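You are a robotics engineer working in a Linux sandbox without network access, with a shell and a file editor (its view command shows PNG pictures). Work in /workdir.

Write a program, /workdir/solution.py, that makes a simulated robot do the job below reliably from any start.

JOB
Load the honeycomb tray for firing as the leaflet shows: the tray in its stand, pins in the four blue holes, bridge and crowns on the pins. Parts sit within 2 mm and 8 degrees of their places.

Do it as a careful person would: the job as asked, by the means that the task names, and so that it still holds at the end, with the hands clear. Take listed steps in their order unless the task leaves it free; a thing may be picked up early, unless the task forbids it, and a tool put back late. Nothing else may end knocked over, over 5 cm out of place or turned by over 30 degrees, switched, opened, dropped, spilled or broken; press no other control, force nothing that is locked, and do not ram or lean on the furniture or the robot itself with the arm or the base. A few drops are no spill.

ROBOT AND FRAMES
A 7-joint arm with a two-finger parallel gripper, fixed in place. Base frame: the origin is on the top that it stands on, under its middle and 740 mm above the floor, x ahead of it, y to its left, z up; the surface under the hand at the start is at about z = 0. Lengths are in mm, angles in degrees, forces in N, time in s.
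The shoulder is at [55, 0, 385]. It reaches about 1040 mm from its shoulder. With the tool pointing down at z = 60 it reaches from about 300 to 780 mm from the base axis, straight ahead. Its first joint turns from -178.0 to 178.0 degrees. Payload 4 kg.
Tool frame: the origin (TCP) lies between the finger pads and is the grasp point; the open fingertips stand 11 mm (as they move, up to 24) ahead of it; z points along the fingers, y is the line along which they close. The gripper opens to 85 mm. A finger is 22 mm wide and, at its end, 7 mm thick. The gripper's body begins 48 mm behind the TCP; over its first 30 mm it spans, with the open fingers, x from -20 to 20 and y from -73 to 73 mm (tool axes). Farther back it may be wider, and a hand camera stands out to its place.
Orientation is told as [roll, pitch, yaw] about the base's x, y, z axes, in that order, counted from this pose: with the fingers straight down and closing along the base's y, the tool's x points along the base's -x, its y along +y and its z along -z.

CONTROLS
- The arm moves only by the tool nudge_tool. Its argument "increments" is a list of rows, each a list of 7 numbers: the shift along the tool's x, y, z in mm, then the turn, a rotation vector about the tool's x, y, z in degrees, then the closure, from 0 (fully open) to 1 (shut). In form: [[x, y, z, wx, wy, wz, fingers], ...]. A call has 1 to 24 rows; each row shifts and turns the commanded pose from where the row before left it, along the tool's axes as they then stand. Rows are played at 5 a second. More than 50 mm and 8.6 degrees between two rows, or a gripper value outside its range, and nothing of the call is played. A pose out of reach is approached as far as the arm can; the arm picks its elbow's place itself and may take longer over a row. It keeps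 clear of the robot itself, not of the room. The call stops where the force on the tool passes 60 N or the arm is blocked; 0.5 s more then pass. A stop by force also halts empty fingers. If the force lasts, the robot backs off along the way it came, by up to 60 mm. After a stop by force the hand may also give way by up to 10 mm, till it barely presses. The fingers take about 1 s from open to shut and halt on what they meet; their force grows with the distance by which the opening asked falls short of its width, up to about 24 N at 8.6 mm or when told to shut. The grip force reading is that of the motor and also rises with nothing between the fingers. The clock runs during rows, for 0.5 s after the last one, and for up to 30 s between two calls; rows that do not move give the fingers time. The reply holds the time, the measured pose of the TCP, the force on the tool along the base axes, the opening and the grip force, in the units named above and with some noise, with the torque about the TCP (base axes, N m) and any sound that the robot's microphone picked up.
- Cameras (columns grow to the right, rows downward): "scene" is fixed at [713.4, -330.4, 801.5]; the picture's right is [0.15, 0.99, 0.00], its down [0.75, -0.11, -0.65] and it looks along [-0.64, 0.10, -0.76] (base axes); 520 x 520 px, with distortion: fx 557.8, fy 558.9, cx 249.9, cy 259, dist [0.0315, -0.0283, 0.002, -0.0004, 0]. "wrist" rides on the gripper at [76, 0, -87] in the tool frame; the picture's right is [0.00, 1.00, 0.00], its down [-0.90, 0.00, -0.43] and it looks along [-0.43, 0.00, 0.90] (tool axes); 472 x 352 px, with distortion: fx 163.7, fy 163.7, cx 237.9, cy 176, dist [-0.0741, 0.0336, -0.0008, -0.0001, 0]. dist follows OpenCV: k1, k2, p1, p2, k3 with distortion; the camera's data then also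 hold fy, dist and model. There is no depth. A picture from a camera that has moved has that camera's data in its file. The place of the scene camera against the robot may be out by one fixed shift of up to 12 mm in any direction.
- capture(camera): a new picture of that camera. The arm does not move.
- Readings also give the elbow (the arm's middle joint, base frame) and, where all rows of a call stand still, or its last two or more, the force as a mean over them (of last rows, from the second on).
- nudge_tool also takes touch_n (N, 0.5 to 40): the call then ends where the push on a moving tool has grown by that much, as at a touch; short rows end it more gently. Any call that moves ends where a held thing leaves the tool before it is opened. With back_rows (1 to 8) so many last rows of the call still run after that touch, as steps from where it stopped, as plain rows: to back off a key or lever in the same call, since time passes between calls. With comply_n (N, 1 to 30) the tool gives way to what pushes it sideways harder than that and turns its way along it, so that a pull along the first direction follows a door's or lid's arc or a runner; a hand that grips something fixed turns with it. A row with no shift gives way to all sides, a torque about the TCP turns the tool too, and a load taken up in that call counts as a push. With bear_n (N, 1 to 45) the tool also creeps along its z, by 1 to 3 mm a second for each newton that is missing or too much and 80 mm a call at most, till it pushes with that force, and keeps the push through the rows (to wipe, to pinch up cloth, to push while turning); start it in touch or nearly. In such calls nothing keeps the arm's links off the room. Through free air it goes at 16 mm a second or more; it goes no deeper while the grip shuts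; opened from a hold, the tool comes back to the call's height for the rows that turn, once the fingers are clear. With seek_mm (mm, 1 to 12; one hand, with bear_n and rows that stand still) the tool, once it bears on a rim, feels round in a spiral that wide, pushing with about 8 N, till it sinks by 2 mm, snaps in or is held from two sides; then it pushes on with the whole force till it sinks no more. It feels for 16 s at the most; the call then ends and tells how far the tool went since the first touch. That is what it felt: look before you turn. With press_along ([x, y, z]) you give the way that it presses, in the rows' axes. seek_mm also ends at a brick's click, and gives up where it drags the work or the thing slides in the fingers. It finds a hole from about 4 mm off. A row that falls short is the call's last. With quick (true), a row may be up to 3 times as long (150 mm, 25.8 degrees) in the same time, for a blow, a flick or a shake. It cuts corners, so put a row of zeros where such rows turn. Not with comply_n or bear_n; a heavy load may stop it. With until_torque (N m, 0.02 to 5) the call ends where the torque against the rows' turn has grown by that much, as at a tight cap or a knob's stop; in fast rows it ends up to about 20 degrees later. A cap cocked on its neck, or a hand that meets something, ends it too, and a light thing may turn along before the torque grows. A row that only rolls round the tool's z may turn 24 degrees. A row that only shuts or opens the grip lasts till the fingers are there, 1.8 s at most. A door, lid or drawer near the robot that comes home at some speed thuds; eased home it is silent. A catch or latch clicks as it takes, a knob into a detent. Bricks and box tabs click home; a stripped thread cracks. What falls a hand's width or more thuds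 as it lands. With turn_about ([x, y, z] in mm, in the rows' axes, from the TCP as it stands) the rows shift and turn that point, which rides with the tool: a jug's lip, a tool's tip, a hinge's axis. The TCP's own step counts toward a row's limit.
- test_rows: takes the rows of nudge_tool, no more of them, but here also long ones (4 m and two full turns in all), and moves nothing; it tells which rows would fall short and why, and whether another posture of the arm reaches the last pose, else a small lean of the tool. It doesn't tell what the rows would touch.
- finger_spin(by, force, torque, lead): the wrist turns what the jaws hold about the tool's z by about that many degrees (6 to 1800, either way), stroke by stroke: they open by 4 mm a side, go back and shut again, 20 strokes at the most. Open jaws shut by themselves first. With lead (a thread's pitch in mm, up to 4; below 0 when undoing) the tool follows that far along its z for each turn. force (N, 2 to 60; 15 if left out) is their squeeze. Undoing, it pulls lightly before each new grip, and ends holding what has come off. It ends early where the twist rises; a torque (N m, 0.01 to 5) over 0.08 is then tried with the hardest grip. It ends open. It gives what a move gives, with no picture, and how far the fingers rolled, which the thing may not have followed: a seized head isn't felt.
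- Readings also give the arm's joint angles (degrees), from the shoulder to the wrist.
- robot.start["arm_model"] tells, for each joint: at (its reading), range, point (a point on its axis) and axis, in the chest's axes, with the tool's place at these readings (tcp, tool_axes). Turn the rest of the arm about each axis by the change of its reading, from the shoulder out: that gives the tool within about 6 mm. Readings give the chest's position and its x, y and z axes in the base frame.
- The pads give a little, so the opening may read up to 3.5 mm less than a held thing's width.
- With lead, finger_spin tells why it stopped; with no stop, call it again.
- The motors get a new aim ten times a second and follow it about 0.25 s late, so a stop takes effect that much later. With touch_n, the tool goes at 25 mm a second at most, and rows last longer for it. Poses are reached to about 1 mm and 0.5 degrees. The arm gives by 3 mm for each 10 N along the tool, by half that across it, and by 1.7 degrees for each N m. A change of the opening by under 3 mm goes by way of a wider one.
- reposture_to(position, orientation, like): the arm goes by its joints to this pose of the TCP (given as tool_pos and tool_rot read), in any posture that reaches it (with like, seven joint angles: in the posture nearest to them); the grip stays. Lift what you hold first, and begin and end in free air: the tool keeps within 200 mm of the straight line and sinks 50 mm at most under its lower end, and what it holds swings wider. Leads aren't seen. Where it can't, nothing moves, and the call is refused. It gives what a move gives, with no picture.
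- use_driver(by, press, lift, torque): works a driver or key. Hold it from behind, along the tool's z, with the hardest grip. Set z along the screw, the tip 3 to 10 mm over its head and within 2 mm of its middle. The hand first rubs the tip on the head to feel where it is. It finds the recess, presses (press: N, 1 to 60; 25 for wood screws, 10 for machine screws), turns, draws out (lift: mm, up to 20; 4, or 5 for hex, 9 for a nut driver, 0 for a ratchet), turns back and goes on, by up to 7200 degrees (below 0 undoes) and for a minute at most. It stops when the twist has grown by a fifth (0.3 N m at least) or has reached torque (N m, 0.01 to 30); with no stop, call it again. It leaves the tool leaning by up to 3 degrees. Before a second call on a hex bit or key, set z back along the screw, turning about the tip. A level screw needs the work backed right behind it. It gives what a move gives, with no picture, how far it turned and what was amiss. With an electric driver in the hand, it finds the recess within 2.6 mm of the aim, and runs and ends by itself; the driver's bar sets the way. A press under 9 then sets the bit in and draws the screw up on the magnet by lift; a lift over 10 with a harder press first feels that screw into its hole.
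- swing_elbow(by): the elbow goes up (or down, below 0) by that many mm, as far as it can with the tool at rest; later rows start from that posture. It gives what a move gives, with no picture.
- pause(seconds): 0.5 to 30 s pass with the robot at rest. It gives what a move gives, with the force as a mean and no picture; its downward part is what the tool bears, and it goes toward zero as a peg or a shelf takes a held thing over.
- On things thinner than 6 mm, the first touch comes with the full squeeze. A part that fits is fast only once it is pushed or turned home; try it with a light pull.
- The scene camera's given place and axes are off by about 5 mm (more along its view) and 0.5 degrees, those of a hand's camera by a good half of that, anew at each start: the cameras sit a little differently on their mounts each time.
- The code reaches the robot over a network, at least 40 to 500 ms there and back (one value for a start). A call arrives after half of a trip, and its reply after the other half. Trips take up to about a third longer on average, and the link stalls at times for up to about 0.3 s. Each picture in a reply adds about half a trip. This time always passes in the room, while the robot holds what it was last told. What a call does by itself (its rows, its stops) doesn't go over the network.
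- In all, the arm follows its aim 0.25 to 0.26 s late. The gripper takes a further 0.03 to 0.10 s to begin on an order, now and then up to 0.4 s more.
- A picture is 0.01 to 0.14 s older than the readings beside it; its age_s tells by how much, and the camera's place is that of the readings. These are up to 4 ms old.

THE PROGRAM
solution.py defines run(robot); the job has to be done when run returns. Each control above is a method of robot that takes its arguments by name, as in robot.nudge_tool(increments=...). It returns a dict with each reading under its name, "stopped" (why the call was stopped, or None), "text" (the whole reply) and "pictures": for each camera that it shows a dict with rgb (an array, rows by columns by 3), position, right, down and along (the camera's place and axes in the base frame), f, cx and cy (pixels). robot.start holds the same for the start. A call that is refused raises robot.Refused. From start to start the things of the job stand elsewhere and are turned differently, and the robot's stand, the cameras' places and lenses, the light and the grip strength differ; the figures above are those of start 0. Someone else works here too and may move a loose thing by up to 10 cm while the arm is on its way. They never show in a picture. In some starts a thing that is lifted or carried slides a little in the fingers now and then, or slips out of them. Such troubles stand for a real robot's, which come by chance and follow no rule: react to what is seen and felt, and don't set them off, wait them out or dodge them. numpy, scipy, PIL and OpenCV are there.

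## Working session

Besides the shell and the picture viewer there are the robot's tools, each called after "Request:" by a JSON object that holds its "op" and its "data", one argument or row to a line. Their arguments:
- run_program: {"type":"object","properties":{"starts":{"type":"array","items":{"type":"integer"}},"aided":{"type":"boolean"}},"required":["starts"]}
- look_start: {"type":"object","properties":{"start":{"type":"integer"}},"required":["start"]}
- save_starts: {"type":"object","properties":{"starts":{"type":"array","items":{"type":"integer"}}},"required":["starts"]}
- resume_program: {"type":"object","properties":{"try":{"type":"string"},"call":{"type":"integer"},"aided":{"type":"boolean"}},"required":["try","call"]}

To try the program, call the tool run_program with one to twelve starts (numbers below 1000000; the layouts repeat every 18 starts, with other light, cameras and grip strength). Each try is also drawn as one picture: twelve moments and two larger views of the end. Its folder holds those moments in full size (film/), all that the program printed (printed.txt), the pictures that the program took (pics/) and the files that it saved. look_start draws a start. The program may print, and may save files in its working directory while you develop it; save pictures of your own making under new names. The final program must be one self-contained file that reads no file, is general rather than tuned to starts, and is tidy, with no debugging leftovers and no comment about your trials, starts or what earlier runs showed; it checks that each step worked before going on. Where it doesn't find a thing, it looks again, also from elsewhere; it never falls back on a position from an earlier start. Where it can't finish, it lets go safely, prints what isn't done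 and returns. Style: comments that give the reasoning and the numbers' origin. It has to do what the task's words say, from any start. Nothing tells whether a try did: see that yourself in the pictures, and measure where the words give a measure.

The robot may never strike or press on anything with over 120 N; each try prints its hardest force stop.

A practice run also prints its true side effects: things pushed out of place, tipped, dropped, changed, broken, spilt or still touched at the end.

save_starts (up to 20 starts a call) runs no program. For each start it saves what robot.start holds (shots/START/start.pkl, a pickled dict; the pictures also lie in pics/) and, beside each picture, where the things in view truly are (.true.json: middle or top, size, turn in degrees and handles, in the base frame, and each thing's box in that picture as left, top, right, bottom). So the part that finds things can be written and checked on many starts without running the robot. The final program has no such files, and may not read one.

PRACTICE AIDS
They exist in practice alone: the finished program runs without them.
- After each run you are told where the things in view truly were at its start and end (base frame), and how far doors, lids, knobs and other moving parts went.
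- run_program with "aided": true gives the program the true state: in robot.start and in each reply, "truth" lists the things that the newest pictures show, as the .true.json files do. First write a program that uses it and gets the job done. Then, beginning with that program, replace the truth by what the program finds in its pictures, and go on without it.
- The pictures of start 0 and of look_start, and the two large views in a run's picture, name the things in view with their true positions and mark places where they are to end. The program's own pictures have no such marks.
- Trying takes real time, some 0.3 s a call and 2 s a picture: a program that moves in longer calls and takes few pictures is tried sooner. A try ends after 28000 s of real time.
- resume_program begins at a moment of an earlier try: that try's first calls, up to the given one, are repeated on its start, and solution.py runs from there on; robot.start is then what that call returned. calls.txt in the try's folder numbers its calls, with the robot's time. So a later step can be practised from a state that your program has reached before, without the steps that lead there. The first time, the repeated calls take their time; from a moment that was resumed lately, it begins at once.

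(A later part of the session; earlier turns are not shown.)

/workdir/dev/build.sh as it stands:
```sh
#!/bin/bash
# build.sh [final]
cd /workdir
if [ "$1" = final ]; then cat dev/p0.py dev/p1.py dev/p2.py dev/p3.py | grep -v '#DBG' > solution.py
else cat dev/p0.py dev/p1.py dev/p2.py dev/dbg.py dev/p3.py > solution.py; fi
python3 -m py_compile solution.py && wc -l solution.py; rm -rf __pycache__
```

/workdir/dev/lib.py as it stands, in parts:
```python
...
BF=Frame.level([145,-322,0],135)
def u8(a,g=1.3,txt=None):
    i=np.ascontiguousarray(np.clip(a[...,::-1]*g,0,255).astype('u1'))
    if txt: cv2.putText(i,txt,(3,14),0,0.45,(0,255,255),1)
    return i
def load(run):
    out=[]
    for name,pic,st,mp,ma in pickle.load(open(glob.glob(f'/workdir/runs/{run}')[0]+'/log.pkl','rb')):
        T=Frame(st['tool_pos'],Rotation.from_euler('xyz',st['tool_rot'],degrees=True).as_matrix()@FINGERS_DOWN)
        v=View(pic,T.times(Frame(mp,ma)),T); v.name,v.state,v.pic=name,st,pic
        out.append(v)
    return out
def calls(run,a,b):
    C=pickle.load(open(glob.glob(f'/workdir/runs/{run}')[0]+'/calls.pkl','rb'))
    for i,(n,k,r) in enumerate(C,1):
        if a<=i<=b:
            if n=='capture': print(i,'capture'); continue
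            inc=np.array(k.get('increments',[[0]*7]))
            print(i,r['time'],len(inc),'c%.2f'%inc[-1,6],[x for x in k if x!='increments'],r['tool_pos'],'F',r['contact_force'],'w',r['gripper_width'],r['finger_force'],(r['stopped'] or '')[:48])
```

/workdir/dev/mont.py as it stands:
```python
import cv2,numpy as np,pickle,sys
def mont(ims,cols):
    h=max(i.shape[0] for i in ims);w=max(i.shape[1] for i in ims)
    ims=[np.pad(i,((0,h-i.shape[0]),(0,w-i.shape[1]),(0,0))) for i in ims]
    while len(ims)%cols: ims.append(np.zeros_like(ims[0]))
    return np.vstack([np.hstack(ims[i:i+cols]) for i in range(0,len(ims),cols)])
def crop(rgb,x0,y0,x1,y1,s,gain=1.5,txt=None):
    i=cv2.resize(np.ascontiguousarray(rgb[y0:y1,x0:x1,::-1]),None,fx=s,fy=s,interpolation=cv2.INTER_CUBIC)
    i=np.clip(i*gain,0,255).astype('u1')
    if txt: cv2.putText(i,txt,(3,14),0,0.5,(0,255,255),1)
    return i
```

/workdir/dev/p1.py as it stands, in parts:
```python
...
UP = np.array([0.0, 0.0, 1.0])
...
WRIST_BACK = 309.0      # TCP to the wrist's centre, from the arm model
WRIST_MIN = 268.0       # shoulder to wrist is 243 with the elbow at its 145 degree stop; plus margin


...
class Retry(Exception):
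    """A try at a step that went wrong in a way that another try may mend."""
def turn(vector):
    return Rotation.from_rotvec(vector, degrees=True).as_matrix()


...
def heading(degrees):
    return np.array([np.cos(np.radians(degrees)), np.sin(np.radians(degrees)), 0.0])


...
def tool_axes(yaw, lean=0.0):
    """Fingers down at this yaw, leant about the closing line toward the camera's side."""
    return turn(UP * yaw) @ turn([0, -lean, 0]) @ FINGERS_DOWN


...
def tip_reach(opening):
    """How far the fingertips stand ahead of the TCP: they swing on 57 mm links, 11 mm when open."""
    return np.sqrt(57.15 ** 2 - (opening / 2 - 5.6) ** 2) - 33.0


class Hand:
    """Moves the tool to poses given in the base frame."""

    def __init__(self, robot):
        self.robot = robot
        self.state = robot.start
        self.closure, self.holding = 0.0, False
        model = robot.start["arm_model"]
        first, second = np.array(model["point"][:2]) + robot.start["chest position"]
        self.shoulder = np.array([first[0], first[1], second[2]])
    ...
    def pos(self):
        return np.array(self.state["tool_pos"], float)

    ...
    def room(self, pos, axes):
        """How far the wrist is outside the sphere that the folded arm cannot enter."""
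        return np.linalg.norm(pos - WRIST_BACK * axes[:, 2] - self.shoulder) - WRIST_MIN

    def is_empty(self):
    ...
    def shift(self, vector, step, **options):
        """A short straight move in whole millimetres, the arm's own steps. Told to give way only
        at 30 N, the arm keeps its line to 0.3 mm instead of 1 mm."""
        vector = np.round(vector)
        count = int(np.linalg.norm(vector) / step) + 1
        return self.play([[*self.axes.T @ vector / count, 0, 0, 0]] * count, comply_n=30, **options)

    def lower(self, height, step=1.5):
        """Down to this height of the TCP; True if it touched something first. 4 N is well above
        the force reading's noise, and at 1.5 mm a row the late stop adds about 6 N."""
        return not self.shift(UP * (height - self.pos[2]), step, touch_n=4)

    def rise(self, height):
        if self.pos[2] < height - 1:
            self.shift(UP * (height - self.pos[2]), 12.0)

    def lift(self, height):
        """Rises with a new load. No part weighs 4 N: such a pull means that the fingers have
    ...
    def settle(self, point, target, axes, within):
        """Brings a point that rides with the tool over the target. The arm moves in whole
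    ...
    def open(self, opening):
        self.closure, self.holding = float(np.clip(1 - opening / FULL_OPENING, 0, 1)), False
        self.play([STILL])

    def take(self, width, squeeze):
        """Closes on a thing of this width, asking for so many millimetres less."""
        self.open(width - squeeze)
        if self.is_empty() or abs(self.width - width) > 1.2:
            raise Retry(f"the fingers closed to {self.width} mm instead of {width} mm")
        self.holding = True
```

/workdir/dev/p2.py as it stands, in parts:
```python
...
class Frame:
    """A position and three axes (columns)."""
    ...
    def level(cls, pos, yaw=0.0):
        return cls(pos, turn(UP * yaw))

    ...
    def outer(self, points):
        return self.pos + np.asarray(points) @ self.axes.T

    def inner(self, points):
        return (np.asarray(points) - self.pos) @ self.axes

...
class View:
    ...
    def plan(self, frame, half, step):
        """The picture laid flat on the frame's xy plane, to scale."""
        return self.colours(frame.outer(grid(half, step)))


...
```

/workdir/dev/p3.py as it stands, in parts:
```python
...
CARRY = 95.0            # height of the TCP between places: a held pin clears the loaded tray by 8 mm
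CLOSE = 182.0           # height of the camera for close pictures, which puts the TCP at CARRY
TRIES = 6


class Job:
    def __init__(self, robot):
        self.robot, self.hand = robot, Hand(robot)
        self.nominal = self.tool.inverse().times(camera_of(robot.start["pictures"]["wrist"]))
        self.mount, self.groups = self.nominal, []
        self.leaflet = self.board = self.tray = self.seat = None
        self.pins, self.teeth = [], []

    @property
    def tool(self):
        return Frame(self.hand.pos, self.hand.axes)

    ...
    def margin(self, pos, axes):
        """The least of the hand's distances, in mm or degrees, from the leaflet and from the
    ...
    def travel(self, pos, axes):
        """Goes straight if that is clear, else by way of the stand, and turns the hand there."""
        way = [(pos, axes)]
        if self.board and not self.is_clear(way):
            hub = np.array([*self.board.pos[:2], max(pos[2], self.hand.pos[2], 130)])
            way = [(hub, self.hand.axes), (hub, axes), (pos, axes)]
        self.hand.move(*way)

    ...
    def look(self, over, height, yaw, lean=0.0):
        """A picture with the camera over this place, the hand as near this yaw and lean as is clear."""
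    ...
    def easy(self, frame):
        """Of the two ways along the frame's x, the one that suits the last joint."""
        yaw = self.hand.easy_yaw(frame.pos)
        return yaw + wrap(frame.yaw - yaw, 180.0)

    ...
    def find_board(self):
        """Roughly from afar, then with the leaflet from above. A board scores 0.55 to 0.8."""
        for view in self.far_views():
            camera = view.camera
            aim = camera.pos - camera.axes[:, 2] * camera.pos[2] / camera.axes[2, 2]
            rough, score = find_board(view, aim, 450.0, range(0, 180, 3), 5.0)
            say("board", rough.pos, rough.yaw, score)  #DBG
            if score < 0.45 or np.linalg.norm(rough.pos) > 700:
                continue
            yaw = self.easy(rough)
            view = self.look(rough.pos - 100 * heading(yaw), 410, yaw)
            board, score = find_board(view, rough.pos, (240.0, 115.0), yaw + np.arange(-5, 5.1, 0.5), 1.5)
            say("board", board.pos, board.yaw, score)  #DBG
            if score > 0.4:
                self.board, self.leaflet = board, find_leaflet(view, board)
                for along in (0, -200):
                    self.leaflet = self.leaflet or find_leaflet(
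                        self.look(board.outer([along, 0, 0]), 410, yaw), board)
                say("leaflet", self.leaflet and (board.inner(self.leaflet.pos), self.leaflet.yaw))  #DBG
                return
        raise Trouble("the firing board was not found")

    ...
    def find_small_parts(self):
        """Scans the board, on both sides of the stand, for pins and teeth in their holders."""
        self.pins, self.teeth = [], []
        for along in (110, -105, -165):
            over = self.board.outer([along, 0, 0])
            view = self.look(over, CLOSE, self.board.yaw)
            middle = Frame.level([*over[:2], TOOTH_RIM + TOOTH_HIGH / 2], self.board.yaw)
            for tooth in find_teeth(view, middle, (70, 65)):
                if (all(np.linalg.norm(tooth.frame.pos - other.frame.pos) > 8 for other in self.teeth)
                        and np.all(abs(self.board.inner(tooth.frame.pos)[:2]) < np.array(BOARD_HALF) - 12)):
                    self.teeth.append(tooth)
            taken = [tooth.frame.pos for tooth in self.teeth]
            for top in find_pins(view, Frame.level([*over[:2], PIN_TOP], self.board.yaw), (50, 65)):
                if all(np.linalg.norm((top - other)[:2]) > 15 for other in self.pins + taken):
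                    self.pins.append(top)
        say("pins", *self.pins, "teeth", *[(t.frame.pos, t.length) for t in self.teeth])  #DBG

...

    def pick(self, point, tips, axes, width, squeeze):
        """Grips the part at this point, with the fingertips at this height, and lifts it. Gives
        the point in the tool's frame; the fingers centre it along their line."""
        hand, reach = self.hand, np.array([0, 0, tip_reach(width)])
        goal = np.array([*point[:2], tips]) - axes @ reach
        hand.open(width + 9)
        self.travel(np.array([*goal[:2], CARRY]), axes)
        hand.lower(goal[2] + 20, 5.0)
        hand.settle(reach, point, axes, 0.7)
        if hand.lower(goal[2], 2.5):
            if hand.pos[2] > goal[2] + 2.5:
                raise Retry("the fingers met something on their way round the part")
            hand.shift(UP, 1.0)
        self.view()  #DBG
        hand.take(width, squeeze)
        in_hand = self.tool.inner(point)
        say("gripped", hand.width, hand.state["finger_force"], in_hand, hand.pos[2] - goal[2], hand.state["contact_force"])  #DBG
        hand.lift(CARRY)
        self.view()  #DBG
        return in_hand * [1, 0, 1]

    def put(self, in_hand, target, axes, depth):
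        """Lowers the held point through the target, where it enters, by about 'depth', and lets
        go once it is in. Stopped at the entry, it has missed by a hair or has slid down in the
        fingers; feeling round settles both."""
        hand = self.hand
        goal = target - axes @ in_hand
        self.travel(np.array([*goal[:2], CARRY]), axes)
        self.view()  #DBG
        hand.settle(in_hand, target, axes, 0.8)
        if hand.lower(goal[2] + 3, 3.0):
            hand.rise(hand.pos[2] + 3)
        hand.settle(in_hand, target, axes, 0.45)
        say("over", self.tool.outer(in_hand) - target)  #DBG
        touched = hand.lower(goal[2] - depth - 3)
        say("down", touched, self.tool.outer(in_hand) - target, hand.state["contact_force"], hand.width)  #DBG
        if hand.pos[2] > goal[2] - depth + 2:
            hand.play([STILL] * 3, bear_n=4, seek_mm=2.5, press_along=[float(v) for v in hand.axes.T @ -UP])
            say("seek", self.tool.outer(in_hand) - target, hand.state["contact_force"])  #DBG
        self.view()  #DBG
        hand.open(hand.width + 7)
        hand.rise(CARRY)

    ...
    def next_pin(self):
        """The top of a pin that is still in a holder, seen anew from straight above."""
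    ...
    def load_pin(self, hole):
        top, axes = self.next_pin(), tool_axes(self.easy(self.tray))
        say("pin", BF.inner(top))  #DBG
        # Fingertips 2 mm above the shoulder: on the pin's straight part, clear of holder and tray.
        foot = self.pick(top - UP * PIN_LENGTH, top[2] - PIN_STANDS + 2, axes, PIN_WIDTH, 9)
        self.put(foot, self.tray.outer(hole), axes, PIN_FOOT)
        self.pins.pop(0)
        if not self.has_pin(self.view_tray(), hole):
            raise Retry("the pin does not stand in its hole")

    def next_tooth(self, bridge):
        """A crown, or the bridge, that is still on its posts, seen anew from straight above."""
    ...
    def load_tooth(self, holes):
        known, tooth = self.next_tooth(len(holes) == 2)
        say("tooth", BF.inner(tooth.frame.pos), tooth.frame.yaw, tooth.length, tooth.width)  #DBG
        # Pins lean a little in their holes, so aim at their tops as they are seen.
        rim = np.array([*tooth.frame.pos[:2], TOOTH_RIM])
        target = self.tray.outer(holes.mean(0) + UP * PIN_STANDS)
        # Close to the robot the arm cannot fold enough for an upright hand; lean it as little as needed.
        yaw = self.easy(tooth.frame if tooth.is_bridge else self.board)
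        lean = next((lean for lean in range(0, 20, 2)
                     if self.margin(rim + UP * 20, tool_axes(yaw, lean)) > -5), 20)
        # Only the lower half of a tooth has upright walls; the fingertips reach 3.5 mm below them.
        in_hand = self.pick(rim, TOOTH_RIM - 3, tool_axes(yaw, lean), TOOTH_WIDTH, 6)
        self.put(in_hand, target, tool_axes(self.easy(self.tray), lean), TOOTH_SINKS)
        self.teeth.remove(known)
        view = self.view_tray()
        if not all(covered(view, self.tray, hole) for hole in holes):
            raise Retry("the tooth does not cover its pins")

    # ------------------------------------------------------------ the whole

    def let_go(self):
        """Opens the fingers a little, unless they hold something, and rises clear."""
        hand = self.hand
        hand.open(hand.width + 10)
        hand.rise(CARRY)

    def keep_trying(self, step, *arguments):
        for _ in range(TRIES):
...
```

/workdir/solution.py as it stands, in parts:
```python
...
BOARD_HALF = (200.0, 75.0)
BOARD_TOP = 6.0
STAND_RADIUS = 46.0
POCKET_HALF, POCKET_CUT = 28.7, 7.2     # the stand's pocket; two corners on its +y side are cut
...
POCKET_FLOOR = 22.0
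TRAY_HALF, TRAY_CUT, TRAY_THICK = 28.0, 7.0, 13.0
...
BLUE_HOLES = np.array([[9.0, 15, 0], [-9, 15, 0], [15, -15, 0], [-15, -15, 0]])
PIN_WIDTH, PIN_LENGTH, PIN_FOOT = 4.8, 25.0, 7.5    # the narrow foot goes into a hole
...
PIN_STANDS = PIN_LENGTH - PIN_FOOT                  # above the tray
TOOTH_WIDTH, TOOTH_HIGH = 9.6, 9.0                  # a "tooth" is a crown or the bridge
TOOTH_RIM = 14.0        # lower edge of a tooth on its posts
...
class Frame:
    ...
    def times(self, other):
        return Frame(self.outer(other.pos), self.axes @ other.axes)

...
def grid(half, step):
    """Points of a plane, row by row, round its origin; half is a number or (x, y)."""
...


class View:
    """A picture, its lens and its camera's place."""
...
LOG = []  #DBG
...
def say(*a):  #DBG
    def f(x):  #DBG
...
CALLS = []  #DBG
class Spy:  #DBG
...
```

```bash
cd /workdir; cat runs/016_start32/say.txt | head -30; grep -H "THING\|dropped at" runs/016_*/say.txt | grep -v "40.00\] -4\|19.00\] 135" | cut -c10-170; python3 - <<'E'
exec(open('/workdir/dev/lib.py').read())
V=load('016_start32')
print([v.name for v in V])
cv2.imwrite('pics/m.png',mont([u8(v.rgb,1.3,v.name) for v in V[:12]],3))
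E
```

```text
board [243.12 -434.85 6.00] 135.00 0.50
board [282.14 -449.72 6.00] 135.50 0.42
leaflet [[4.74 180.94 -6.00] 134.00]
tray? wrist [330.27 -316.37 16.00] 0.55
   mount [1] [76.90 0.20 -87.70] [-0.00 0.00 0.00] tray [327.61 -313.89 13.35] 105.77 [0.07 -0.96 0.00]
   mount [2] [74.17 4.26 -86.43] [-0.18 0.18 0.07] tray [321.89 -314.43 12.33] 105.95 [0.05 -0.24 0.00]
   mount [3] [74.21 3.53 -86.95] [-0.27 0.46 -0.17] tray [321.52 -314.32 12.99] 106.26 [-0.02 -0.25 0.00]
   mount [4] [74.18 3.36 -85.90] [-0.26 0.48 -0.11] tray [321.51 -314.33 11.96] 106.20 [-0.10 -0.40 0.00]
   pocket None
   pocket None
   pocket None
   pocket None
   pocket None
   pocket None
   pocket None
   pocket None
   pocket None
   pocket None
Traceback (most recent call last):
  File "solution.py", line 1082, in run
    job.keep_trying(job.find_board); job.keep_trying(job.load_tray)
                                     ~~~~~~~~~~~~~~~^^^^^^^^^^^^^^^
  File "solution.py", line 1035, in keep_trying
    return step(*arguments)
  File "solution.py", line 866, in load_tray
    self.seat = self.find_seat()
                ~~~~~~~~~~~~~~^^
  File "solution.py", line 792, in find_seat
    raise Trouble("the stand's pocket was not found")
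<run_path>.Trouble: the stand's pocket was not found
start33/say.txt:dropped at 4 4
start33/say.txt:dropped at 4 5
start33/say.txt:dropped at 4 4
start33/say.txt:THING unglazed crown [-2.12 -12.02 40.00] 134.00 0 [8.00 10.00 9.00] [35.00 44.00]
start33/say.txt:THING unglazed crown [66.47 -22.63 11.00] -157.00 86 [8.00 10.00 9.00] [5.00 16.00]
start33/say.txt:THING porcelain bridge [24.04 2.83 39.00] 139.00 1 [26.00 10.00 9.00] [35.00 44.00]
start34/say.txt:dropped at 2 4
start34/say.txt:dropped at 1 4
start34/say.txt:dropped at 5 6
start34/say.txt:THING unglazed crown [77.07 47.38 10.00] -19.00 85 [8.00 10.00 9.00] [5.00 15.00]
start34/say.txt:THING unglazed crown [21.21 -4.24 39.00] 113.00 59 [8.00 10.00 9.00] [32.00 47.00]
start34/say.txt:THING porcelain bridge [82.73 -17.68 11.00] 137.00 0 [26.00 10.00 9.00] [6.00 15.00]
start35/say.txt:dropped at 0 6
start35/say.txt:dropped at 3 4
start35/say.txt:dropped at 4 4
start35/say.txt:dropped at 4 6
start35/say.txt:THING firing pin [67.18 -106.77 3.00] -42.00 90 [5.00 5.00 25.00] [-1.00 6.00]
start35/say.txt:THING firing pin [-72.83 0.71 8.00] 27.00 90 [5.00 5.00 25.00] [6.00 11.00]
start35/say.txt:THING firing pin [-65.05 26.87 8.00] 11.00 90 [5.00 5.00 25.00] [5.00 12.00]
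start35/say.txt:THING firing pin [-149.20 34.65 20.00] -52.00 1 [5.00 5.00 25.00] [7.00 32.00]
start36/say.txt:dropped at 0 4
start36/say.txt:dropped at 3 4
start36/say.txt:dropped at 1 6
start36/say.txt:THING unglazed crown [49.50 7.07 11.00] 136.00 0 [8.00 10.00 9.00] [6.00 15.00]
start36/say.txt:THING unglazed crown [49.50 -12.73 10.00] 21.00 86 [8.00 10.00 9.00] [5.00 15.00]
start36/say.txt:THING porcelain bridge [111.02 6.36 11.00] 137.00 0 [26.00 10.00 9.00] [6.00 15.00]
start37/say.txt:dropped at 0 4
start37/say.txt:dropped at 3 3
start37/say.txt:dropped at 1 6
start37/say.txt:THING unglazed crown [84.15 -64.35 10.00] -9.00 85 [8.00 10.00 9.00] [5.00 15.00]
start37/say.txt:THING unglazed crown [82.02 21.21 10.00] 70.00 85 [8.00 10.00 9.00] [5.00 15.00]
start37/say.txt:THING porcelain bridge [111.02 -23.33 22.00] 125.00 17 [26.00 10.00 9.00] [14.00 30.00]
start38/say.txt:dropped at 3 4
start38/say.txt:dropped at 0 4
start38/say.txt:dropped at 1 6
start38/say.txt:THING unglazed crown [86.97 20.51 10.00] -85.00 93 [8.00 10.00 9.00] [5.00 15.00]
start38/say.txt:THING unglazed crown [130.81 9.19 11.00] -100.00 0 [8.00 10.00 9.00] [6.00 15.00]
start38/say.txt:THING porcelain bridge [93.34 11.31 11.00] 134.00 114 [26.00 10.00 9.00] [4.00 18.00]
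start39/say.txt:dropped at 2 6
start39/say.txt:dropped at 3 4
start39/say.txt:dropped at 4 4
start39/say.txt:dropped at 0 6
start39/say.txt:THING firing pin [-101.82 5.66 8.00] -148.00 90 [5.00 5.00 25.00] [6.00 11.00]
start39/say.txt:THING firing pin [-41.01 31.11 8.00] -83.00 90 [5.00 5.00 25.00] [5.00 12.00]
start39/say.txt:THING firing pin [7.07 -11.31 37.00] -155.00 90 [5.00 5.00 25.00] [34.00 41.00]
start39/say.txt:THING firing pin [-181.73 34.65 20.00] -46.00 1 [5.00 5.00 25.00] [7.00 32.00]
['find_board', 'find_tray', 'study_tray', 'study_tray', 'study_tray', 'study_tray', 'find_seat', 'find_seat', 'find_seat', 'find_seat', 'find_seat', 'find_seat', 'find_seat', 'find_seat', 'find_seat', 'find_seat']
```

View /workdir/pics/m.png

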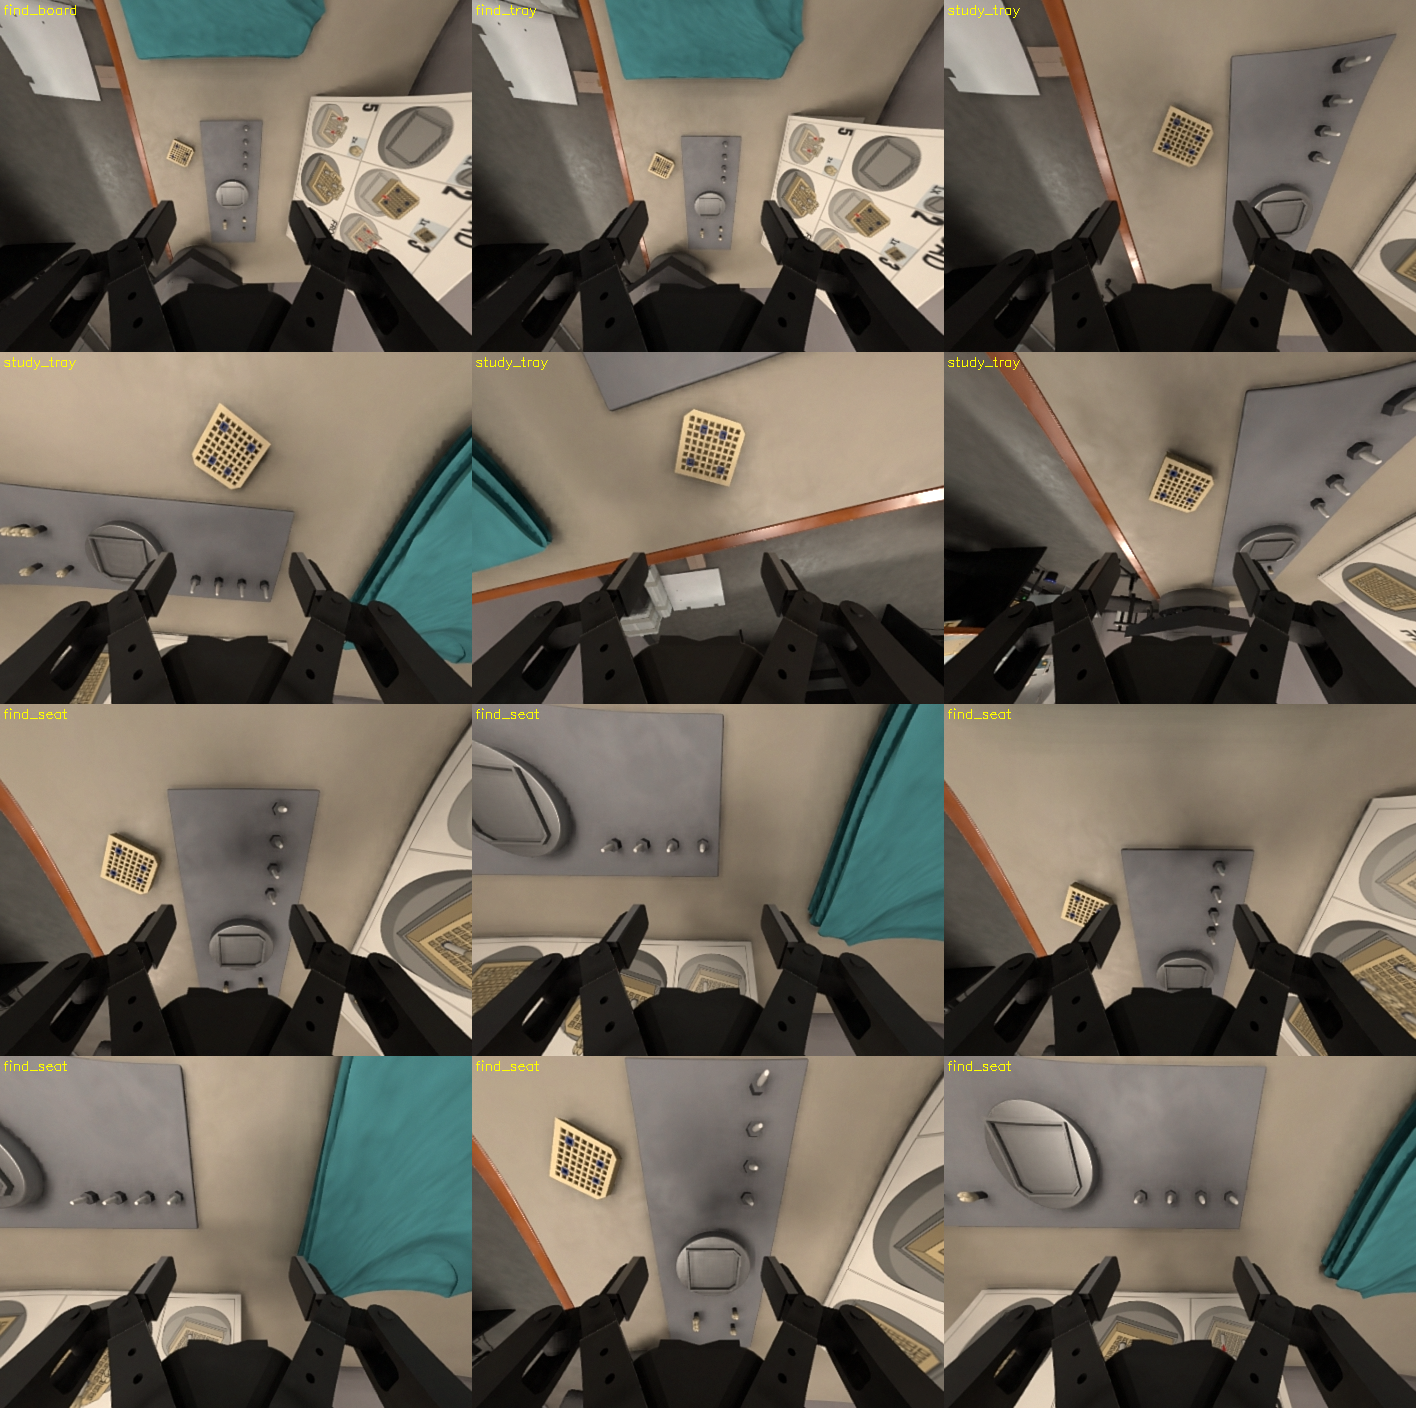

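```bash
cd /workdir; for f in runs/01[456]_*/say.txt; do echo $f $(grep "^board\|^leaflet" $f | tr '\n' ' '); done | cut -c6-200; python3 - <<'E'
exec(open('/workdir/dev/lib.py').read())
for run in sorted(glob.glob('/workdir/runs/01[56]_*')):
    r=run.split('/')[-1]; v=load(r)[0]
    t=time.time()
    b,s=find_board(v,BF.outer([-100,0,0]),(400.,130.),135+np.arange(-5,5.1,1),2.0)
    print(r,BF.inner(b.pos),b.yaw,round(float(s),2),BF.inner(v.camera.pos),round(time.time()-t,2))
E
```

```text
014_start2/say.txt board [132.31 -331.23 6.00] 135.00 0.78 board [141.51 -320.98 6.00] 135.00 0.57 leaflet [[4.58 174.94 -6.00] 133.50]
014_start3/say.txt board [142.93 -318.76 6.00] 135.00 0.73 board [145.76 -323.35 6.00] 135.00 0.54 leaflet [[30.50 192.60 -6.00] 126.00]
014_start4/say.txt board [-677.61 92.84 6.00] 159.00 0.41 board [149.53 -322.64 6.00] 135.00 0.62 board [147.05 -324.05 6.00] 135.00 0.61 leaflet [[-28.90 135.96 -6.00] 147.00]
014_start9/say.txt board [136.58 -328.67 6.00] 135.00 0.80 board [146.79 -323.63 6.00] 135.50 0.63 leaflet [[-24.56 155.07 -6.00] 144.50]
015_start20/say.txt board [139.42 -312.54 6.00] 135.00 0.75 board [146.49 -323.50 6.00] 135.00 0.66 leaflet [[0.00 177.00 -6.00] 135.00]
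015_start21/say.txt board [141.33 -321.98 6.00] 135.00 0.74 board [144.14 -324.48 6.00] 134.50 0.54 leaflet [[24.93 189.37 -6.00] 127.00]
015_start22/say.txt board [162.63 -323.72 6.00] 135.00 0.49 board [145.31 -320.89 6.00] 135.00 0.61 leaflet [[-25.33 136.67 -6.00] 145.50]
015_start23/say.txt board [143.42 -323.02 6.00] 135.00 0.73 board [147.31 -320.19 6.00] 135.00 0.60 leaflet [[-9.68 184.75 -6.00] 138.00]
015_start24/say.txt board [139.87 -306.59 6.00] 135.00 0.60 board [146.94 -323.92 6.00] 135.00 0.64 leaflet [[13.73 174.46 -6.00] 130.50]
015_start25/say.txt board [147.44 -329.87 6.00] 135.00 0.66 board [149.21 -324.92 6.00] 135.00 0.61 leaflet [[28.98 156.34 -6.00] 124.50]
015_start26/say.txt board [138.14 -332.35 6.00] 135.00 0.70 board [143.00 -322.06 6.00] 135.50 0.57 leaflet [[14.53 138.24 -6.00] 129.50]
015_start27/say.txt board [149.76 -336.62 6.00] 135.00 0.79 board [148.24 -324.26 6.00] 135.50 0.66 leaflet [[-25.19 159.02 -6.00] 144.50]
015_start28/say.txt board [131.70 -313.66 6.00] 135.00 0.78 board [143.05 -318.16 6.00] 135.50 0.57 leaflet [[5.00 190.93 -6.00] 134.00]
015_start29/say.txt board [148.26 -321.07 6.00] 135.00 0.76 board [145.79 -318.24 6.00] 135.00 0.63 leaflet [[22.32 169.54 -6.00] 127.50]
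015_start30/say.txt board [132.25 -314.03 6.00] 135.00 0.63 board [147.81 -327.11 6.00] 135.00 0.62 leaflet [[-21.28 161.61 -6.00] 142.50]
015_start31/say.txt board [133.50 -318.29 6.00] 135.00 0.77 board [150.15 -321.69 6.00] 135.50 0.63 leaflet [[22.32 169.54 -6.00] 128.00]
016_start32/say.txt board [243.12 -434.85 6.00] 135.00 0.50 board [282.14 -449.72 6.00] 135.50 0.42 leaflet [[4.74 180.94 -6.00] 134.00]
016_start33/say.txt board [144.73 -317.71 6.00] 135.00 0.75 board [146.51 -319.11 6.00] 135.50 0.61 leaflet [[4.01 152.95 -6.00] 134.00]
016_start34/say.txt board [144.17 -319.94 6.00] 135.00 0.52 board [143.82 -321.36 6.00] 135.00 0.51 leaflet [[-18.92 180.01 -6.00] 141.00]
016_start35/say.txt board [156.24 -322.35 6.00] 135.00 0.73 board [147.41 -321.64 6.00] 135.00 0.63 leaflet [[21.01 159.62 -6.00] 127.50]
016_start36/say.txt board [153.91 -324.74 6.00] 135.00 0.77 board [142.95 -324.03 6.00] 135.00 0.54 leaflet [[8.22 156.78 -6.00] 132.00]
016_start37/say.txt board [146.81 -315.42 6.00] 135.00 0.75 board [146.49 -318.95 6.00] 135.50 0.64 leaflet [[-12.63 160.50 -6.00] 140.00]
016_start38/say.txt board [138.90 -315.02 6.00] 135.00 0.77 board [142.79 -320.68 6.00] 135.00 0.56 leaflet [[0.00 173.00 -6.00] 135.00]
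016_start39/say.txt board [150.85 -332.34 6.00] 135.00 0.68 board [145.20 -324.21 6.00] 135.00 0.58 leaflet [[25.19 191.35 -6.00] 127.50]
015_start20 [-1. -1.  6.] 135.0 0.71 [-91.79  -1.97 409.07] 0.26
015_start21 [-1.  3.  6.] 135.0 0.58 [-95.7    4.92 409.57] 0.17
015_start22 [ 1. -1.  6.] 135.0 0.66 [-112.96  -11.5   410.36] 0.2
015_start23 [-1. -3.  6.] 135.0 0.64 [-99.69   2.19 409.9 ] 0.21
015_start24 [-3.  1.  6.] 135.0 0.68 [-87.28  -7.61 410.2 ] 0.21
015_start25 [-5. -1.  6.] 135.0 0.67 [-107.78    4.89  407.74] 0.2
015_start26 [1. 1. 6.] 135.0 0.62 [-101.33   12.44  409.43] 0.17
015_start27 [-3. -1.  6.] 135.0 0.71 [-113.33    5.93  409.57] 0.18
015_start28 [ 3. -1.  6.] 135.0 0.61 [-84.32   3.89 410.83] 0.18
015_start29 [ 3. -3.  6.] 135.0 0.69 [-101.99   -3.18  409.93] 0.17
015_start30 [-7.  1.  6.] 135.0 0.68 [-84.71   3.23 410.37] 0.15
015_start31 [-3. -3.  6.] 135.0 0.67 [-90.53   4.68 408.74] 0.17
016_start32 [-7. -5.  6.] 135.0 0.62 [-250.06   11.28  409.93] 0.17
016_start33 [ 1. -3.  6.] 135.0 0.66 [-95.53  -3.59 408.4 ] 0.17
016_start34 [1. 1. 6.] 135.0 0.54 [-96.51  -0.83 408.7 ] 0.17
016_start35 [-1. -1.  6.] 135.0 0.68 [-107.65   -7.9   409.1 ] 0.17
016_start36 [-1.  3.  6.] 135.0 0.6 [-106.81   -2.74  410.63] 0.17
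016_start37 [ 1. -3.  6.] 135.0 0.7 [-96.22  -6.11 409.5 ] 0.17
016_start38 [3. 1. 6.] 135.0 0.6 [-89.35   0.39 410.56] 0.17
016_start39 [-3.  1.  6.] 135.0 0.62 [-111.68    2.93  411.13] 0.17
```

View /workdir/runs/016_start32/pics/002_scene.png

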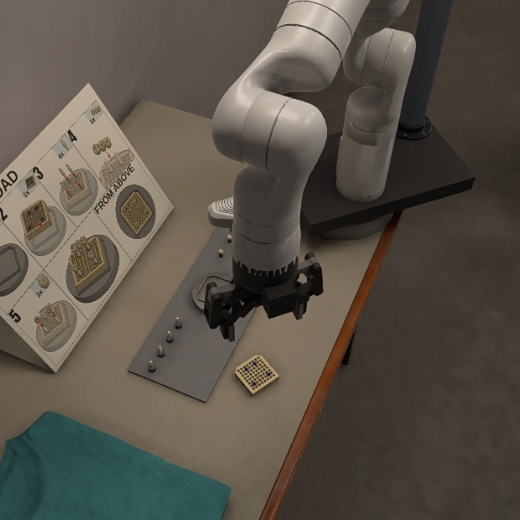

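```bash
cd /workdir; cat > dev/t_fallen.py <<'E'
exec(open('/workdir/dev/lib.py').read())
def cases(pattern):
    for run in sorted(glob.glob('/workdir/runs/'+pattern)):
        r=run.split('/')[-1]
        C=pickle.load(open(run+'/calls.pkl','rb'))
        for v in load(r):
            if v.name!='close': continue
            T=[t for t in v.state['truth'] if any(k in t['name'] for k in ('pin','crown','bridge'))]
            if not T: continue
            t=min(T,key=lambda t:np.linalg.norm(np.subtract(t['centre'],v.camera.pos)[:2]))
            yield r,v,t
if __name__=='__main__':
    ims=[]
    for r,v,t in cases('016_*'):
        if t['tilt']<3 and t['centre'][2] in(19,20): continue
        f=Frame.level(t['centre'],135)
        ims.append(u8(v.plan(f,20,0.2),1.4,f"{r[-2:]} {t['name'][-6:]} y{t['yaw']-135:.0f} t{t['tilt']}"))
    cv2.imwrite('/workdir/pics/m.png',mont(ims,6))
E
python3 dev/t_fallen.py
```

```text
(no output)
```

View /workdir/pics/m.png

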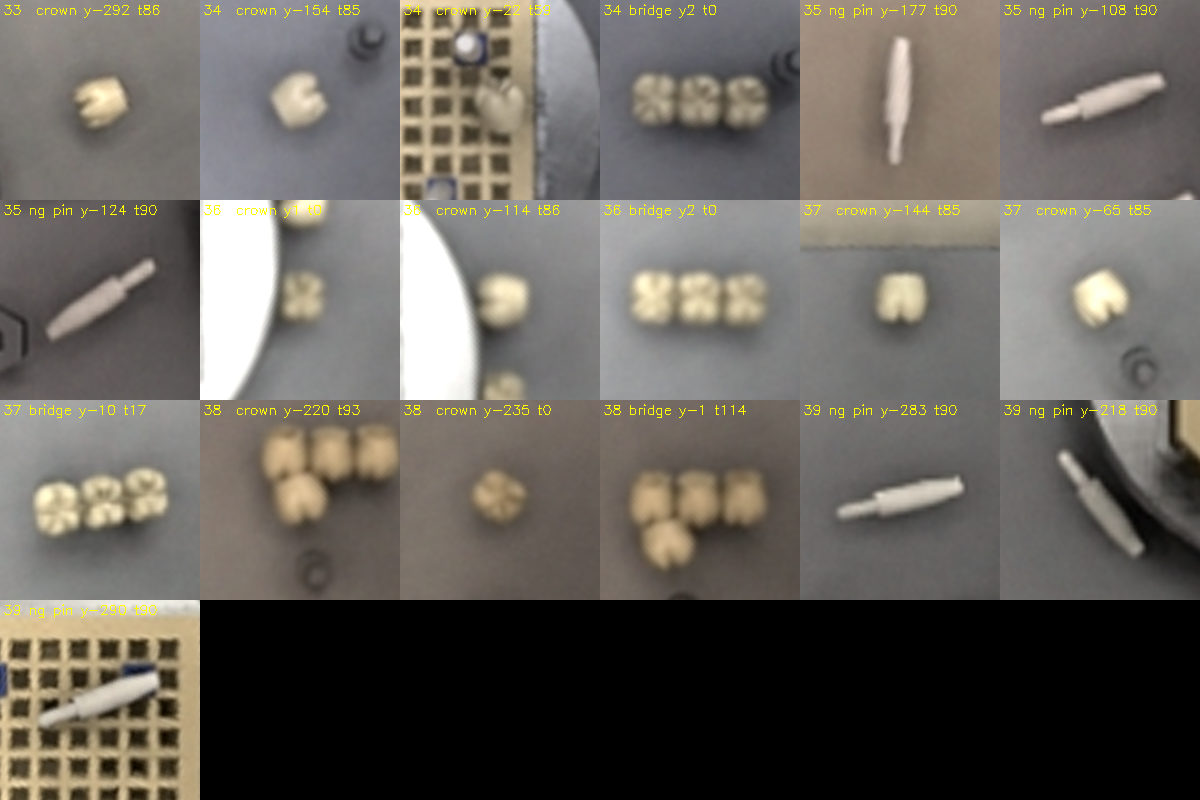

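```bash
cd /workdir; cp -r dev dev_bak1; python3 - <<'E'
p=open('dev/p1.py').read()
p=p.replace('''WRIST_MIN = 268.0       # shoulder to wrist is 243 with the elbow at its 145 degree stop; plus margin
''','''WRIST_RANGE = (268.0, 700.0)    # from the shoulder: 243 with the elbow at its stop, 730 stretched
FINGER_HALF, FINGER_THICK = 11.0, 7.0
''')
p=p.replace('''        """How far the wrist is outside the sphere that the folded arm cannot enter."""
        return np.linalg.norm(pos - WRIST_BACK * axes[:, 2] - self.shoulder) - WRIST_MIN
''','''        """How far the wrist is from where the arm is folded or stretched to its limit."""
        distance = np.linalg.norm(pos - WRIST_BACK * axes[:, 2] - self.shoulder)
        return min(distance - WRIST_RANGE[0], WRIST_RANGE[1] - distance)
''')
p=p.replace('''    def take(self, width, squeeze):''','''    def take(self, width, squeeze, slack=1.2):''').replace("abs(self.width - width) > 1.2","abs(self.width - width) > slack")
p=p.replace('''class Hand:
''','''def fingertip(opening, offset=0.0):
    """In the tool's frame, a point on the line midway between the fingertips' edges."""
    return np.array([offset, 0.0, tip_reach(opening)])


class Hand:
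''')
open('dev/p1.py','w').write(p)

p=open('dev/p3.py').read()
old=p[p.index("            yaw = self.easy(rough)\n"):p.index("                self.board, self.leaflet = board")]
p=p.replace(old,'''            yaw = self.easy(rough)
            view = self.look(rough.pos - 100 * heading(yaw), 410, yaw)
            # The arm may have hidden one end of the board, so allow for half its length.
            board, score = find_board(view, rough.pos, (420.0, 130.0), yaw + np.arange(-5, 5.1, 0.5), 2.0)
            say("board", board.pos, board.yaw, score)  #DBG
            if score > 0.45:
''')
old=p[p.index("    def pick(self"):p.index("    def put(self")]
p=p.replace(old,'''    def pick(self, point, aim, axes, width, squeeze, offset=0.0, slack=1.2, early=2.5):
        """Brings the fingertips, at this offset from their middle, down to the aim or until they
        touch up to 'early' above it, grips and lifts. Gives the part's point in the tool's frame;
        the fingers centre it along their line."""
        hand, tip = self.hand, fingertip(width, offset)
        goal = aim - axes @ tip
        hand.open(width + 8)
        self.travel(np.array([*goal[:2], CARRY]), axes)
        if hand.lower(goal[2] + early + 18, 5.0):
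            raise Retry("the hand met something above the part")
        hand.settle(tip, aim, axes, 0.7)
        if hand.lower(goal[2], 2.0):
            if hand.pos[2] > goal[2] + early:
                raise Retry("the fingers met something on their way round the part")
            say("   floor at", self.tool.outer(tip), hand.state["contact_force"])  #DBG
            hand.shift(UP, 1.0)
        self.view()  #DBG
        hand.take(width, squeeze, slack)
        in_hand = self.tool.inner(point)
        say("gripped", hand.width, hand.state["finger_force"], in_hand, hand.pos[2] - goal[2], hand.state["contact_force"])  #DBG
        hand.lift(CARRY)
        self.view()  #DBG
        return in_hand * [1, 0, 1]

''')
p=p.replace("self.pick(top - UP * PIN_LENGTH, top[2] - PIN_STANDS + 2, axes, PIN_WIDTH, 9)","self.pick(top - UP * PIN_LENGTH, top - UP * (PIN_STANDS - 2), axes, PIN_WIDTH, 9)")
p=p.replace("self.pick(rim, TOOTH_RIM - 3, tool","self.pick(rim, rim - UP * 3, tool")
p=p.replace('''    # ------------------------------------------------------------ the whole
''','''    # ------------------------------------------------------------ parts that have fallen

    def floor_at(self, point):
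        """The height of what a part at this place lies on."""
        if abs(self.tray.inner(point)[:2]).max() < POCKET_HALF + 2:
            return self.tray.pos[2]
        if np.linalg.norm((point - self.seat.pos)[:2]) < STAND_RADIUS:
            return POCKET_FLOOR
        return BOARD_TOP if np.all(abs(self.board.inner(point)[:2]) < BOARD_HALF) else 0.0

    def gap(self, points, floor):
        """The least level distance from the points to anything that stands higher than the floor."""
        things = [(self.hand.shoulder, 110.0), (self.seat.pos - UP * TRAY_THICK, STAND_RADIUS), *self.holders]
        things += [(point, 11.0) for point in self.tray.outer(grid(28.5, 19.0)).reshape(-1, 3)]
        things += [(self.tray.outer(hole + UP * PIN_STANDS), radius) for hole, radius in self.loaded]
        return min(np.linalg.norm((points - top)[..., :2], axis=-1).min() - radius
                   for top, radius in things if top[2] > floor + 2)

    def clear_spot(self):
        """The place on the board with the most room for a hand that lies nearly flat; the fingers
        of that hand point along the frame's x."""
        def room(spot):
            under = spot.outer([[back, 0, 0] for back in range(-240, 1, 30)])
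            return min(self.gap(under, BOARD_TOP),
                       *(self.margin(spot.pos + UP * 20, tool_axes(spot.yaw + 180, lean)) for lean in (0, -FLAT)))

        points = self.board.outer(grid(np.subtract(BOARD_HALF, 30), 30.0)).reshape(-1, 3)
        return max((Frame.level(point, self.board.yaw + yaw) for point in points for yaw in range(0, 360, 30)), key=room)

    def lay(self, in_hand, point, axes):
        """Sets the held part down with its point over this one."""
        hand = self.hand
        goal = point - axes @ in_hand
        self.travel(np.array([*goal[:2], CARRY]), axes)
        if not hand.lower(goal[2] + 12, 5.0):
            hand.lower(goal[2] - 12)
        say("   laid", self.tool.outer(in_hand) - point, hand.state["contact_force"])  #DBG
        hand.shift(UP, 1.0)
        hand.open(hand.width + 8)
        hand.rise(CARRY)

    def bring(self, part, size, spot, swing):
        """Takes a part of this length and width from where it lies, by the grasp with the most
        room round the fingers, and lays it on the spot, turned by 'swing'."""
        floor = self.floor_at(part.pos)
        point = np.array([*part.pos[:2], floor])

        def span(angle):
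            return size[1] if angle % 180 == 0 else size[0]

        def worth(choice):
            angle, offset, lean = choice
            axes, side = tool_axes(part.yaw + angle, lean), span(angle) / 2 + 4
            fingers = np.array([[x - offset, y, 0] for x in np.linspace(-FINGER_HALF, FINGER_HALF, 5)
                                for y in (-side - FINGER_THICK, -side, side, side + FINGER_THICK)])
            margins = (self.margin(point + UP * 24, axes), self.margin(spot.pos + UP * 24, turn(UP * swing) @ axes))
            return (min(self.gap(point + fingers @ axes.T, floor), *margins, 4)
                    - 0.1 * abs(offset) - 0.05 * lean - 0.1 * (span(angle) - size[1]))

        angles = range(0, 360, 30 if size[0] == size[1] else 90)
        choices = [(angle, offset, 0) for angle in angles for offset in (0, -4, 4, -8, 8)]
        # A leaning hand, needed close to the robot, reaches the floor with one corner only.
        choices += [(angle, 8, lean) for angle in angles for lean in (8, 16, 24)]
        angle, offset, lean = max(choices, key=worth)
        say("bring", BF.inner(point), angle, offset, lean, worth((angle, offset, lean)))  #DBG
        axes = tool_axes(part.yaw + angle, lean)
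        in_hand = self.pick(point, point - UP * 7, axes, span(angle), 7, offset, slack=3.0, early=20.0)
        self.lay(in_hand, spot.pos, turn(UP * swing) @ axes)

    def pick_flat(self, end, way, back, width):
        """Grips a part that lies on the board with its lower end at this point, pointing this way.
        The hand comes from behind, nearly flat, and only the fingers' lower corners reach the
        board, 'back' from that end. Raising the hand then stands the part up."""
        corner = np.array([*(end - back * heading(way))[:2], BOARD_TOP - 2])
        return self.pick(end, corner, tool_axes(way + 180, -FLAT), width, 9, -FINGER_HALF, slack=2.0, early=4.5)

    # ------------------------------------------------------------ the whole
''')
p=p.replace("TRIES = 6\n","FLAT = 70.0             # the lean at which the gripper's 75 mm body still clears the board by 10 mm\nTRIES = 6\n")
p=p.replace("        self.pins, self.teeth = [], []\n\n    @property","        self.pins, self.teeth, self.holders, self.loaded = [], [], [], []\n\n    @property")
p=p.replace('''        say("pins", *self.pins''','''        self.holders += [(top, 7.0) for top in self.pins] + [(t.frame.pos, t.length / 2) for t in self.teeth]
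        say("pins", *self.pins''')
p=p.replace('''            raise Retry("the pin does not stand in its hole")
''','''            raise Retry("the pin does not stand in its hole")
        self.loaded.append((hole, PIN_WIDTH / 2))
''')
open('dev/p3.py','w').write(p)
E
cat > dev/x_data.py <<'E'


# practice experiment: labelled pictures of fallen parts, and the recovery's motions, guided by the truth
RNG = np.random.default_rng()
def truth_near(name, point):
    T = [t for t in CALLS[-1][2].get("truth") or [] if name in t["name"] and not (t["tilt"] < 6 and (t["centre"][2] in (19, 20) or t["centre"][2] in (39, 40) and name == "pin"))]
    return min(T, key=lambda t: np.linalg.norm((np.array(t["centre"]) - point)[:2]), default=None)

def run(robot):
    robot = Spy(robot)
    job = Job(robot); hand = job.hand
    def far(p): return job.look(p + job.board.axes @ [RNG.uniform(-45, 45), RNG.uniform(-60, 60), 0], CLOSE + 10, job.board.yaw)
    def close(p): return job.look(p, job.floor_at(p) + 140, job.board.yaw)
    def drop(in_hand, name):
        r = RNG.uniform()
        p = (spot.pos if r < 0.55 else job.board.outer([RNG.uniform(-40, 40), RNG.uniform(-40, 30), 0]) if r < 0.72 else
             job.board.outer([RNG.uniform(-150, 0), RNG.uniform(-110, -85), 0]) if r < 0.85 else job.board.outer([RNG.uniform(-150, 110), RNG.uniform(-40, 40), 0]))
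        z = job.floor_at(p) + RNG.uniform(40, 60)
        axes = tool_axes(job.board.yaw + RNG.uniform(-80, 80), RNG.uniform(-60, 20) if r < 0.55 else 0)
        job.travel(np.array([*p[:2], CARRY]), axes); hand.lower(max(z, 62 if r < 0.55 else z + 10), 6.0)
        hand.open(hand.width + 6); hand.rise(CARRY)
        return p
    def seen(name, p):
        far(p); t = truth_near(name, p)
        if t is None: job.look(job.board.pos, 400, job.board.yaw); t = truth_near(name, p)
        if t is None: return None
        c = np.array(t["centre"], float)
        if job.leaflet.inner(c)[1] > -40 or c[2] < 0 or np.linalg.norm(c - job.board.pos) > 260: return None
        close(c); say("THING", name, BF.inner(c), t["yaw"], t["tilt"])
        return t
    try:
        job.keep_trying(job.find_board); job.keep_trying(job.load_tray)
        for hole in BLUE_HOLES[:3]: job.keep_trying(job.load_pin, hole)
        spot = job.clear_spot(); say("spot", BF.inner(spot.pos), spot.yaw)
        lay = job.lay
        for name, size, rounds in (("crown", (9.0, 9.0), 7), ("bridge", (26.0, 9.6), 4), ("pin", (25.0, 4.8), 3)):
            try:
                if name == "pin":
                    top = job.next_pin()
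                    job.pick(top, top - UP * 15, tool_axes(job.board.yaw), PIN_WIDTH, 9)
                else:
                    known, tooth = job.next_tooth(name == "bridge")
                    rim = np.array([*tooth.frame.pos[:2], TOOTH_RIM])
                    job.pick(rim, rim - UP * 3, tool_axes(job.board.yaw, 4), TOOTH_WIDTH, 6)
            except Retry as e:
                say("RETRY", e); job.let_go(); continue
            p = drop(None, name)
            for n in range(rounds):
                t = seen(name, p)
                if t is None: break
                p = np.array(t["centre"], float)
                yaw = t["yaw"] + (90 if name == "pin" else 0)
                if name == "pin":
                    v = View(LOG[-1][1], job.tool.times(job.mount)); 
                    im = [v.plan(Frame.level(p, a), (10, 1), 0.5)[..., 2].min(1).mean() + v.plan(Frame.level(p, a), (11, 1), 0.5)[..., 2].mean() for a in range(0, 180, 5)]
                    yaw = 5 * int(np.argmax(im))
                last = n == rounds - 1
                out = job.board.outer([{"crown": -190, "bridge": 60, "pin": -70}[name], -60, 0])
                job.lay = (lambda a, b, c: lay(a, out, c)) if last else (lambda a, b, c: (_ for _ in ()).throw(StopIteration))
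                try:
                    job.bring(Frame.level(p, yaw), size, spot, 0)
                except StopIteration:
                    p = drop(None, name)
                except Retry as e:
                    say("RETRY", e); job.let_go()
    except Exception as e:
        import traceback; say(traceback.format_exc()); print("EXC", repr(e))
    finally:
        pickle.dump(LOG, open("log.pkl", "wb")); pickle.dump(CALLS, open("calls.pkl", "wb"))
E
dev/build.sh; grep -v 'self.view()  #DBG' solution.py > s.py; cat s.py dev/x_data.py > solution.py; rm s.py; python3 -m py_compile solution.py; rm -rf __pycache__
```

```text
1151 solution.py
```

Request:
{"op": "run_program", "data": {
  "starts": [32,41],
  "aided": true
}}

```text
start 32: the program ran to its end; ended at 634 s after 370 calls; force stops 0; side effects: none; picture: runs/017_start32/film.png
truly, at the start (base frame, mm): honeycomb tray middle [322.0, -315.0, 7.0], turned 106.0 degrees; firing pin middle [226.0, -453.0, 20.0], turned -45.0 degrees; firing pin middle [204.0, -430.0, 20.0], turned -45.0 degrees; firing pin middle [181.0, -407.0, 20.0], turned -45.0 degrees; firing pin middle [249.0, -475.0, 20.0], turned -45.0 degrees; steel tray stand middle [145.0, -322.0, 16.0], turned 135.0 degrees; firing board middle [145.0, -322.0, 10.0], turned 135.0 degrees; folded teal shirt middle [470.0, -652.0, 29.0], turned 136.0 degrees; folded teal shirt middle [467.0, -659.0, 9.0], turned 134.0 degrees
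truly, at the end (base frame, mm): honeycomb tray middle [138.0, -328.0, 29.0], turned 146.0 degrees; firing pin middle [123.0, -335.0, 40.0], turned -35.0 degrees; firing pin middle [137.0, -345.0, 40.0], turned -71.0 degrees; firing pin middle [244.0, -328.0, 8.0], turned 45.0 degrees; unglazed crown middle [146.0, -314.0, 39.0], turned -15.0 degrees; porcelain bridge middle [152.0, -236.0, 11.0], turned 133.0 degrees; steel tray stand middle [138.0, -327.0, 16.0], turned 146.0 degrees; firing board middle [145.0, -322.0, 10.0], turned 135.0 degrees; leaflet middle [-20.0, -547.0, 133.0], turned 134.0 degrees; folded teal shirt middle [470.0, -652.0, 29.0], turned 136.0 degrees; folded teal shirt middle [467.0, -659.0, 9.0], turned 134.0 degrees

start 41: the program ran to its end; ended at 592 s after 373 calls; force stops 0; side effects: none; picture: runs/017_start41/film.png
truly, at the start (base frame, mm): honeycomb tray middle [26.0, -378.0, 7.0], turned 66.0 degrees; firing pin middle [226.0, -452.0, 20.0], turned -45.0 degrees; firing pin middle [204.0, -430.0, 20.0], turned -45.0 degrees; firing pin middle [181.0, -407.0, 20.0], turned -45.0 degrees; firing pin middle [249.0, -475.0, 20.0], turned -45.0 degrees; unglazed crown middle [57.0, -283.0, 19.0], turned 135.0 degrees; unglazed crown middle [29.0, -254.0, 19.0], turned 135.0 degrees; porcelain bridge middle [85.0, -226.0, 19.0], turned 135.0 degrees; steel tray stand middle [145.0, -322.0, 16.0], turned 135.0 degrees; firing board middle [145.0, -322.0, 10.0], turned 135.0 degrees; folded teal shirt middle [470.0, -652.0, 29.0], turned 136.0 degrees; folded teal shirt middle [467.0, -659.0, 9.0], turned 134.0 degrees
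truly, at the end (base frame, mm): honeycomb tray middle [145.0, -322.0, 29.0], turned 135.0 degrees; firing pin middle [145.0, -301.0, 40.0], turned -45.0 degrees; firing pin middle [173.0, -347.0, 35.0], turned 90.0 degrees; unglazed crown middle [184.0, -310.0, 27.0], turned 133.0 degrees; unglazed crown middle [29.0, -254.0, 19.0], turned 135.0 degrees; porcelain bridge middle [144.0, -240.0, 11.0], turned -142.0 degrees; steel tray stand middle [145.0, -322.0, 16.0], turned 135.0 degrees; firing board middle [145.0, -322.0, 10.0], turned 135.0 degrees; leaflet middle [-63.0, -513.0, 133.0], turned 138.0 degrees; folded teal shirt middle [470.0, -652.0, 29.0], turned 136.0 degrees; folded teal shirt middle [467.0, -659.0, 9.0], turned 134.0 degrees
```

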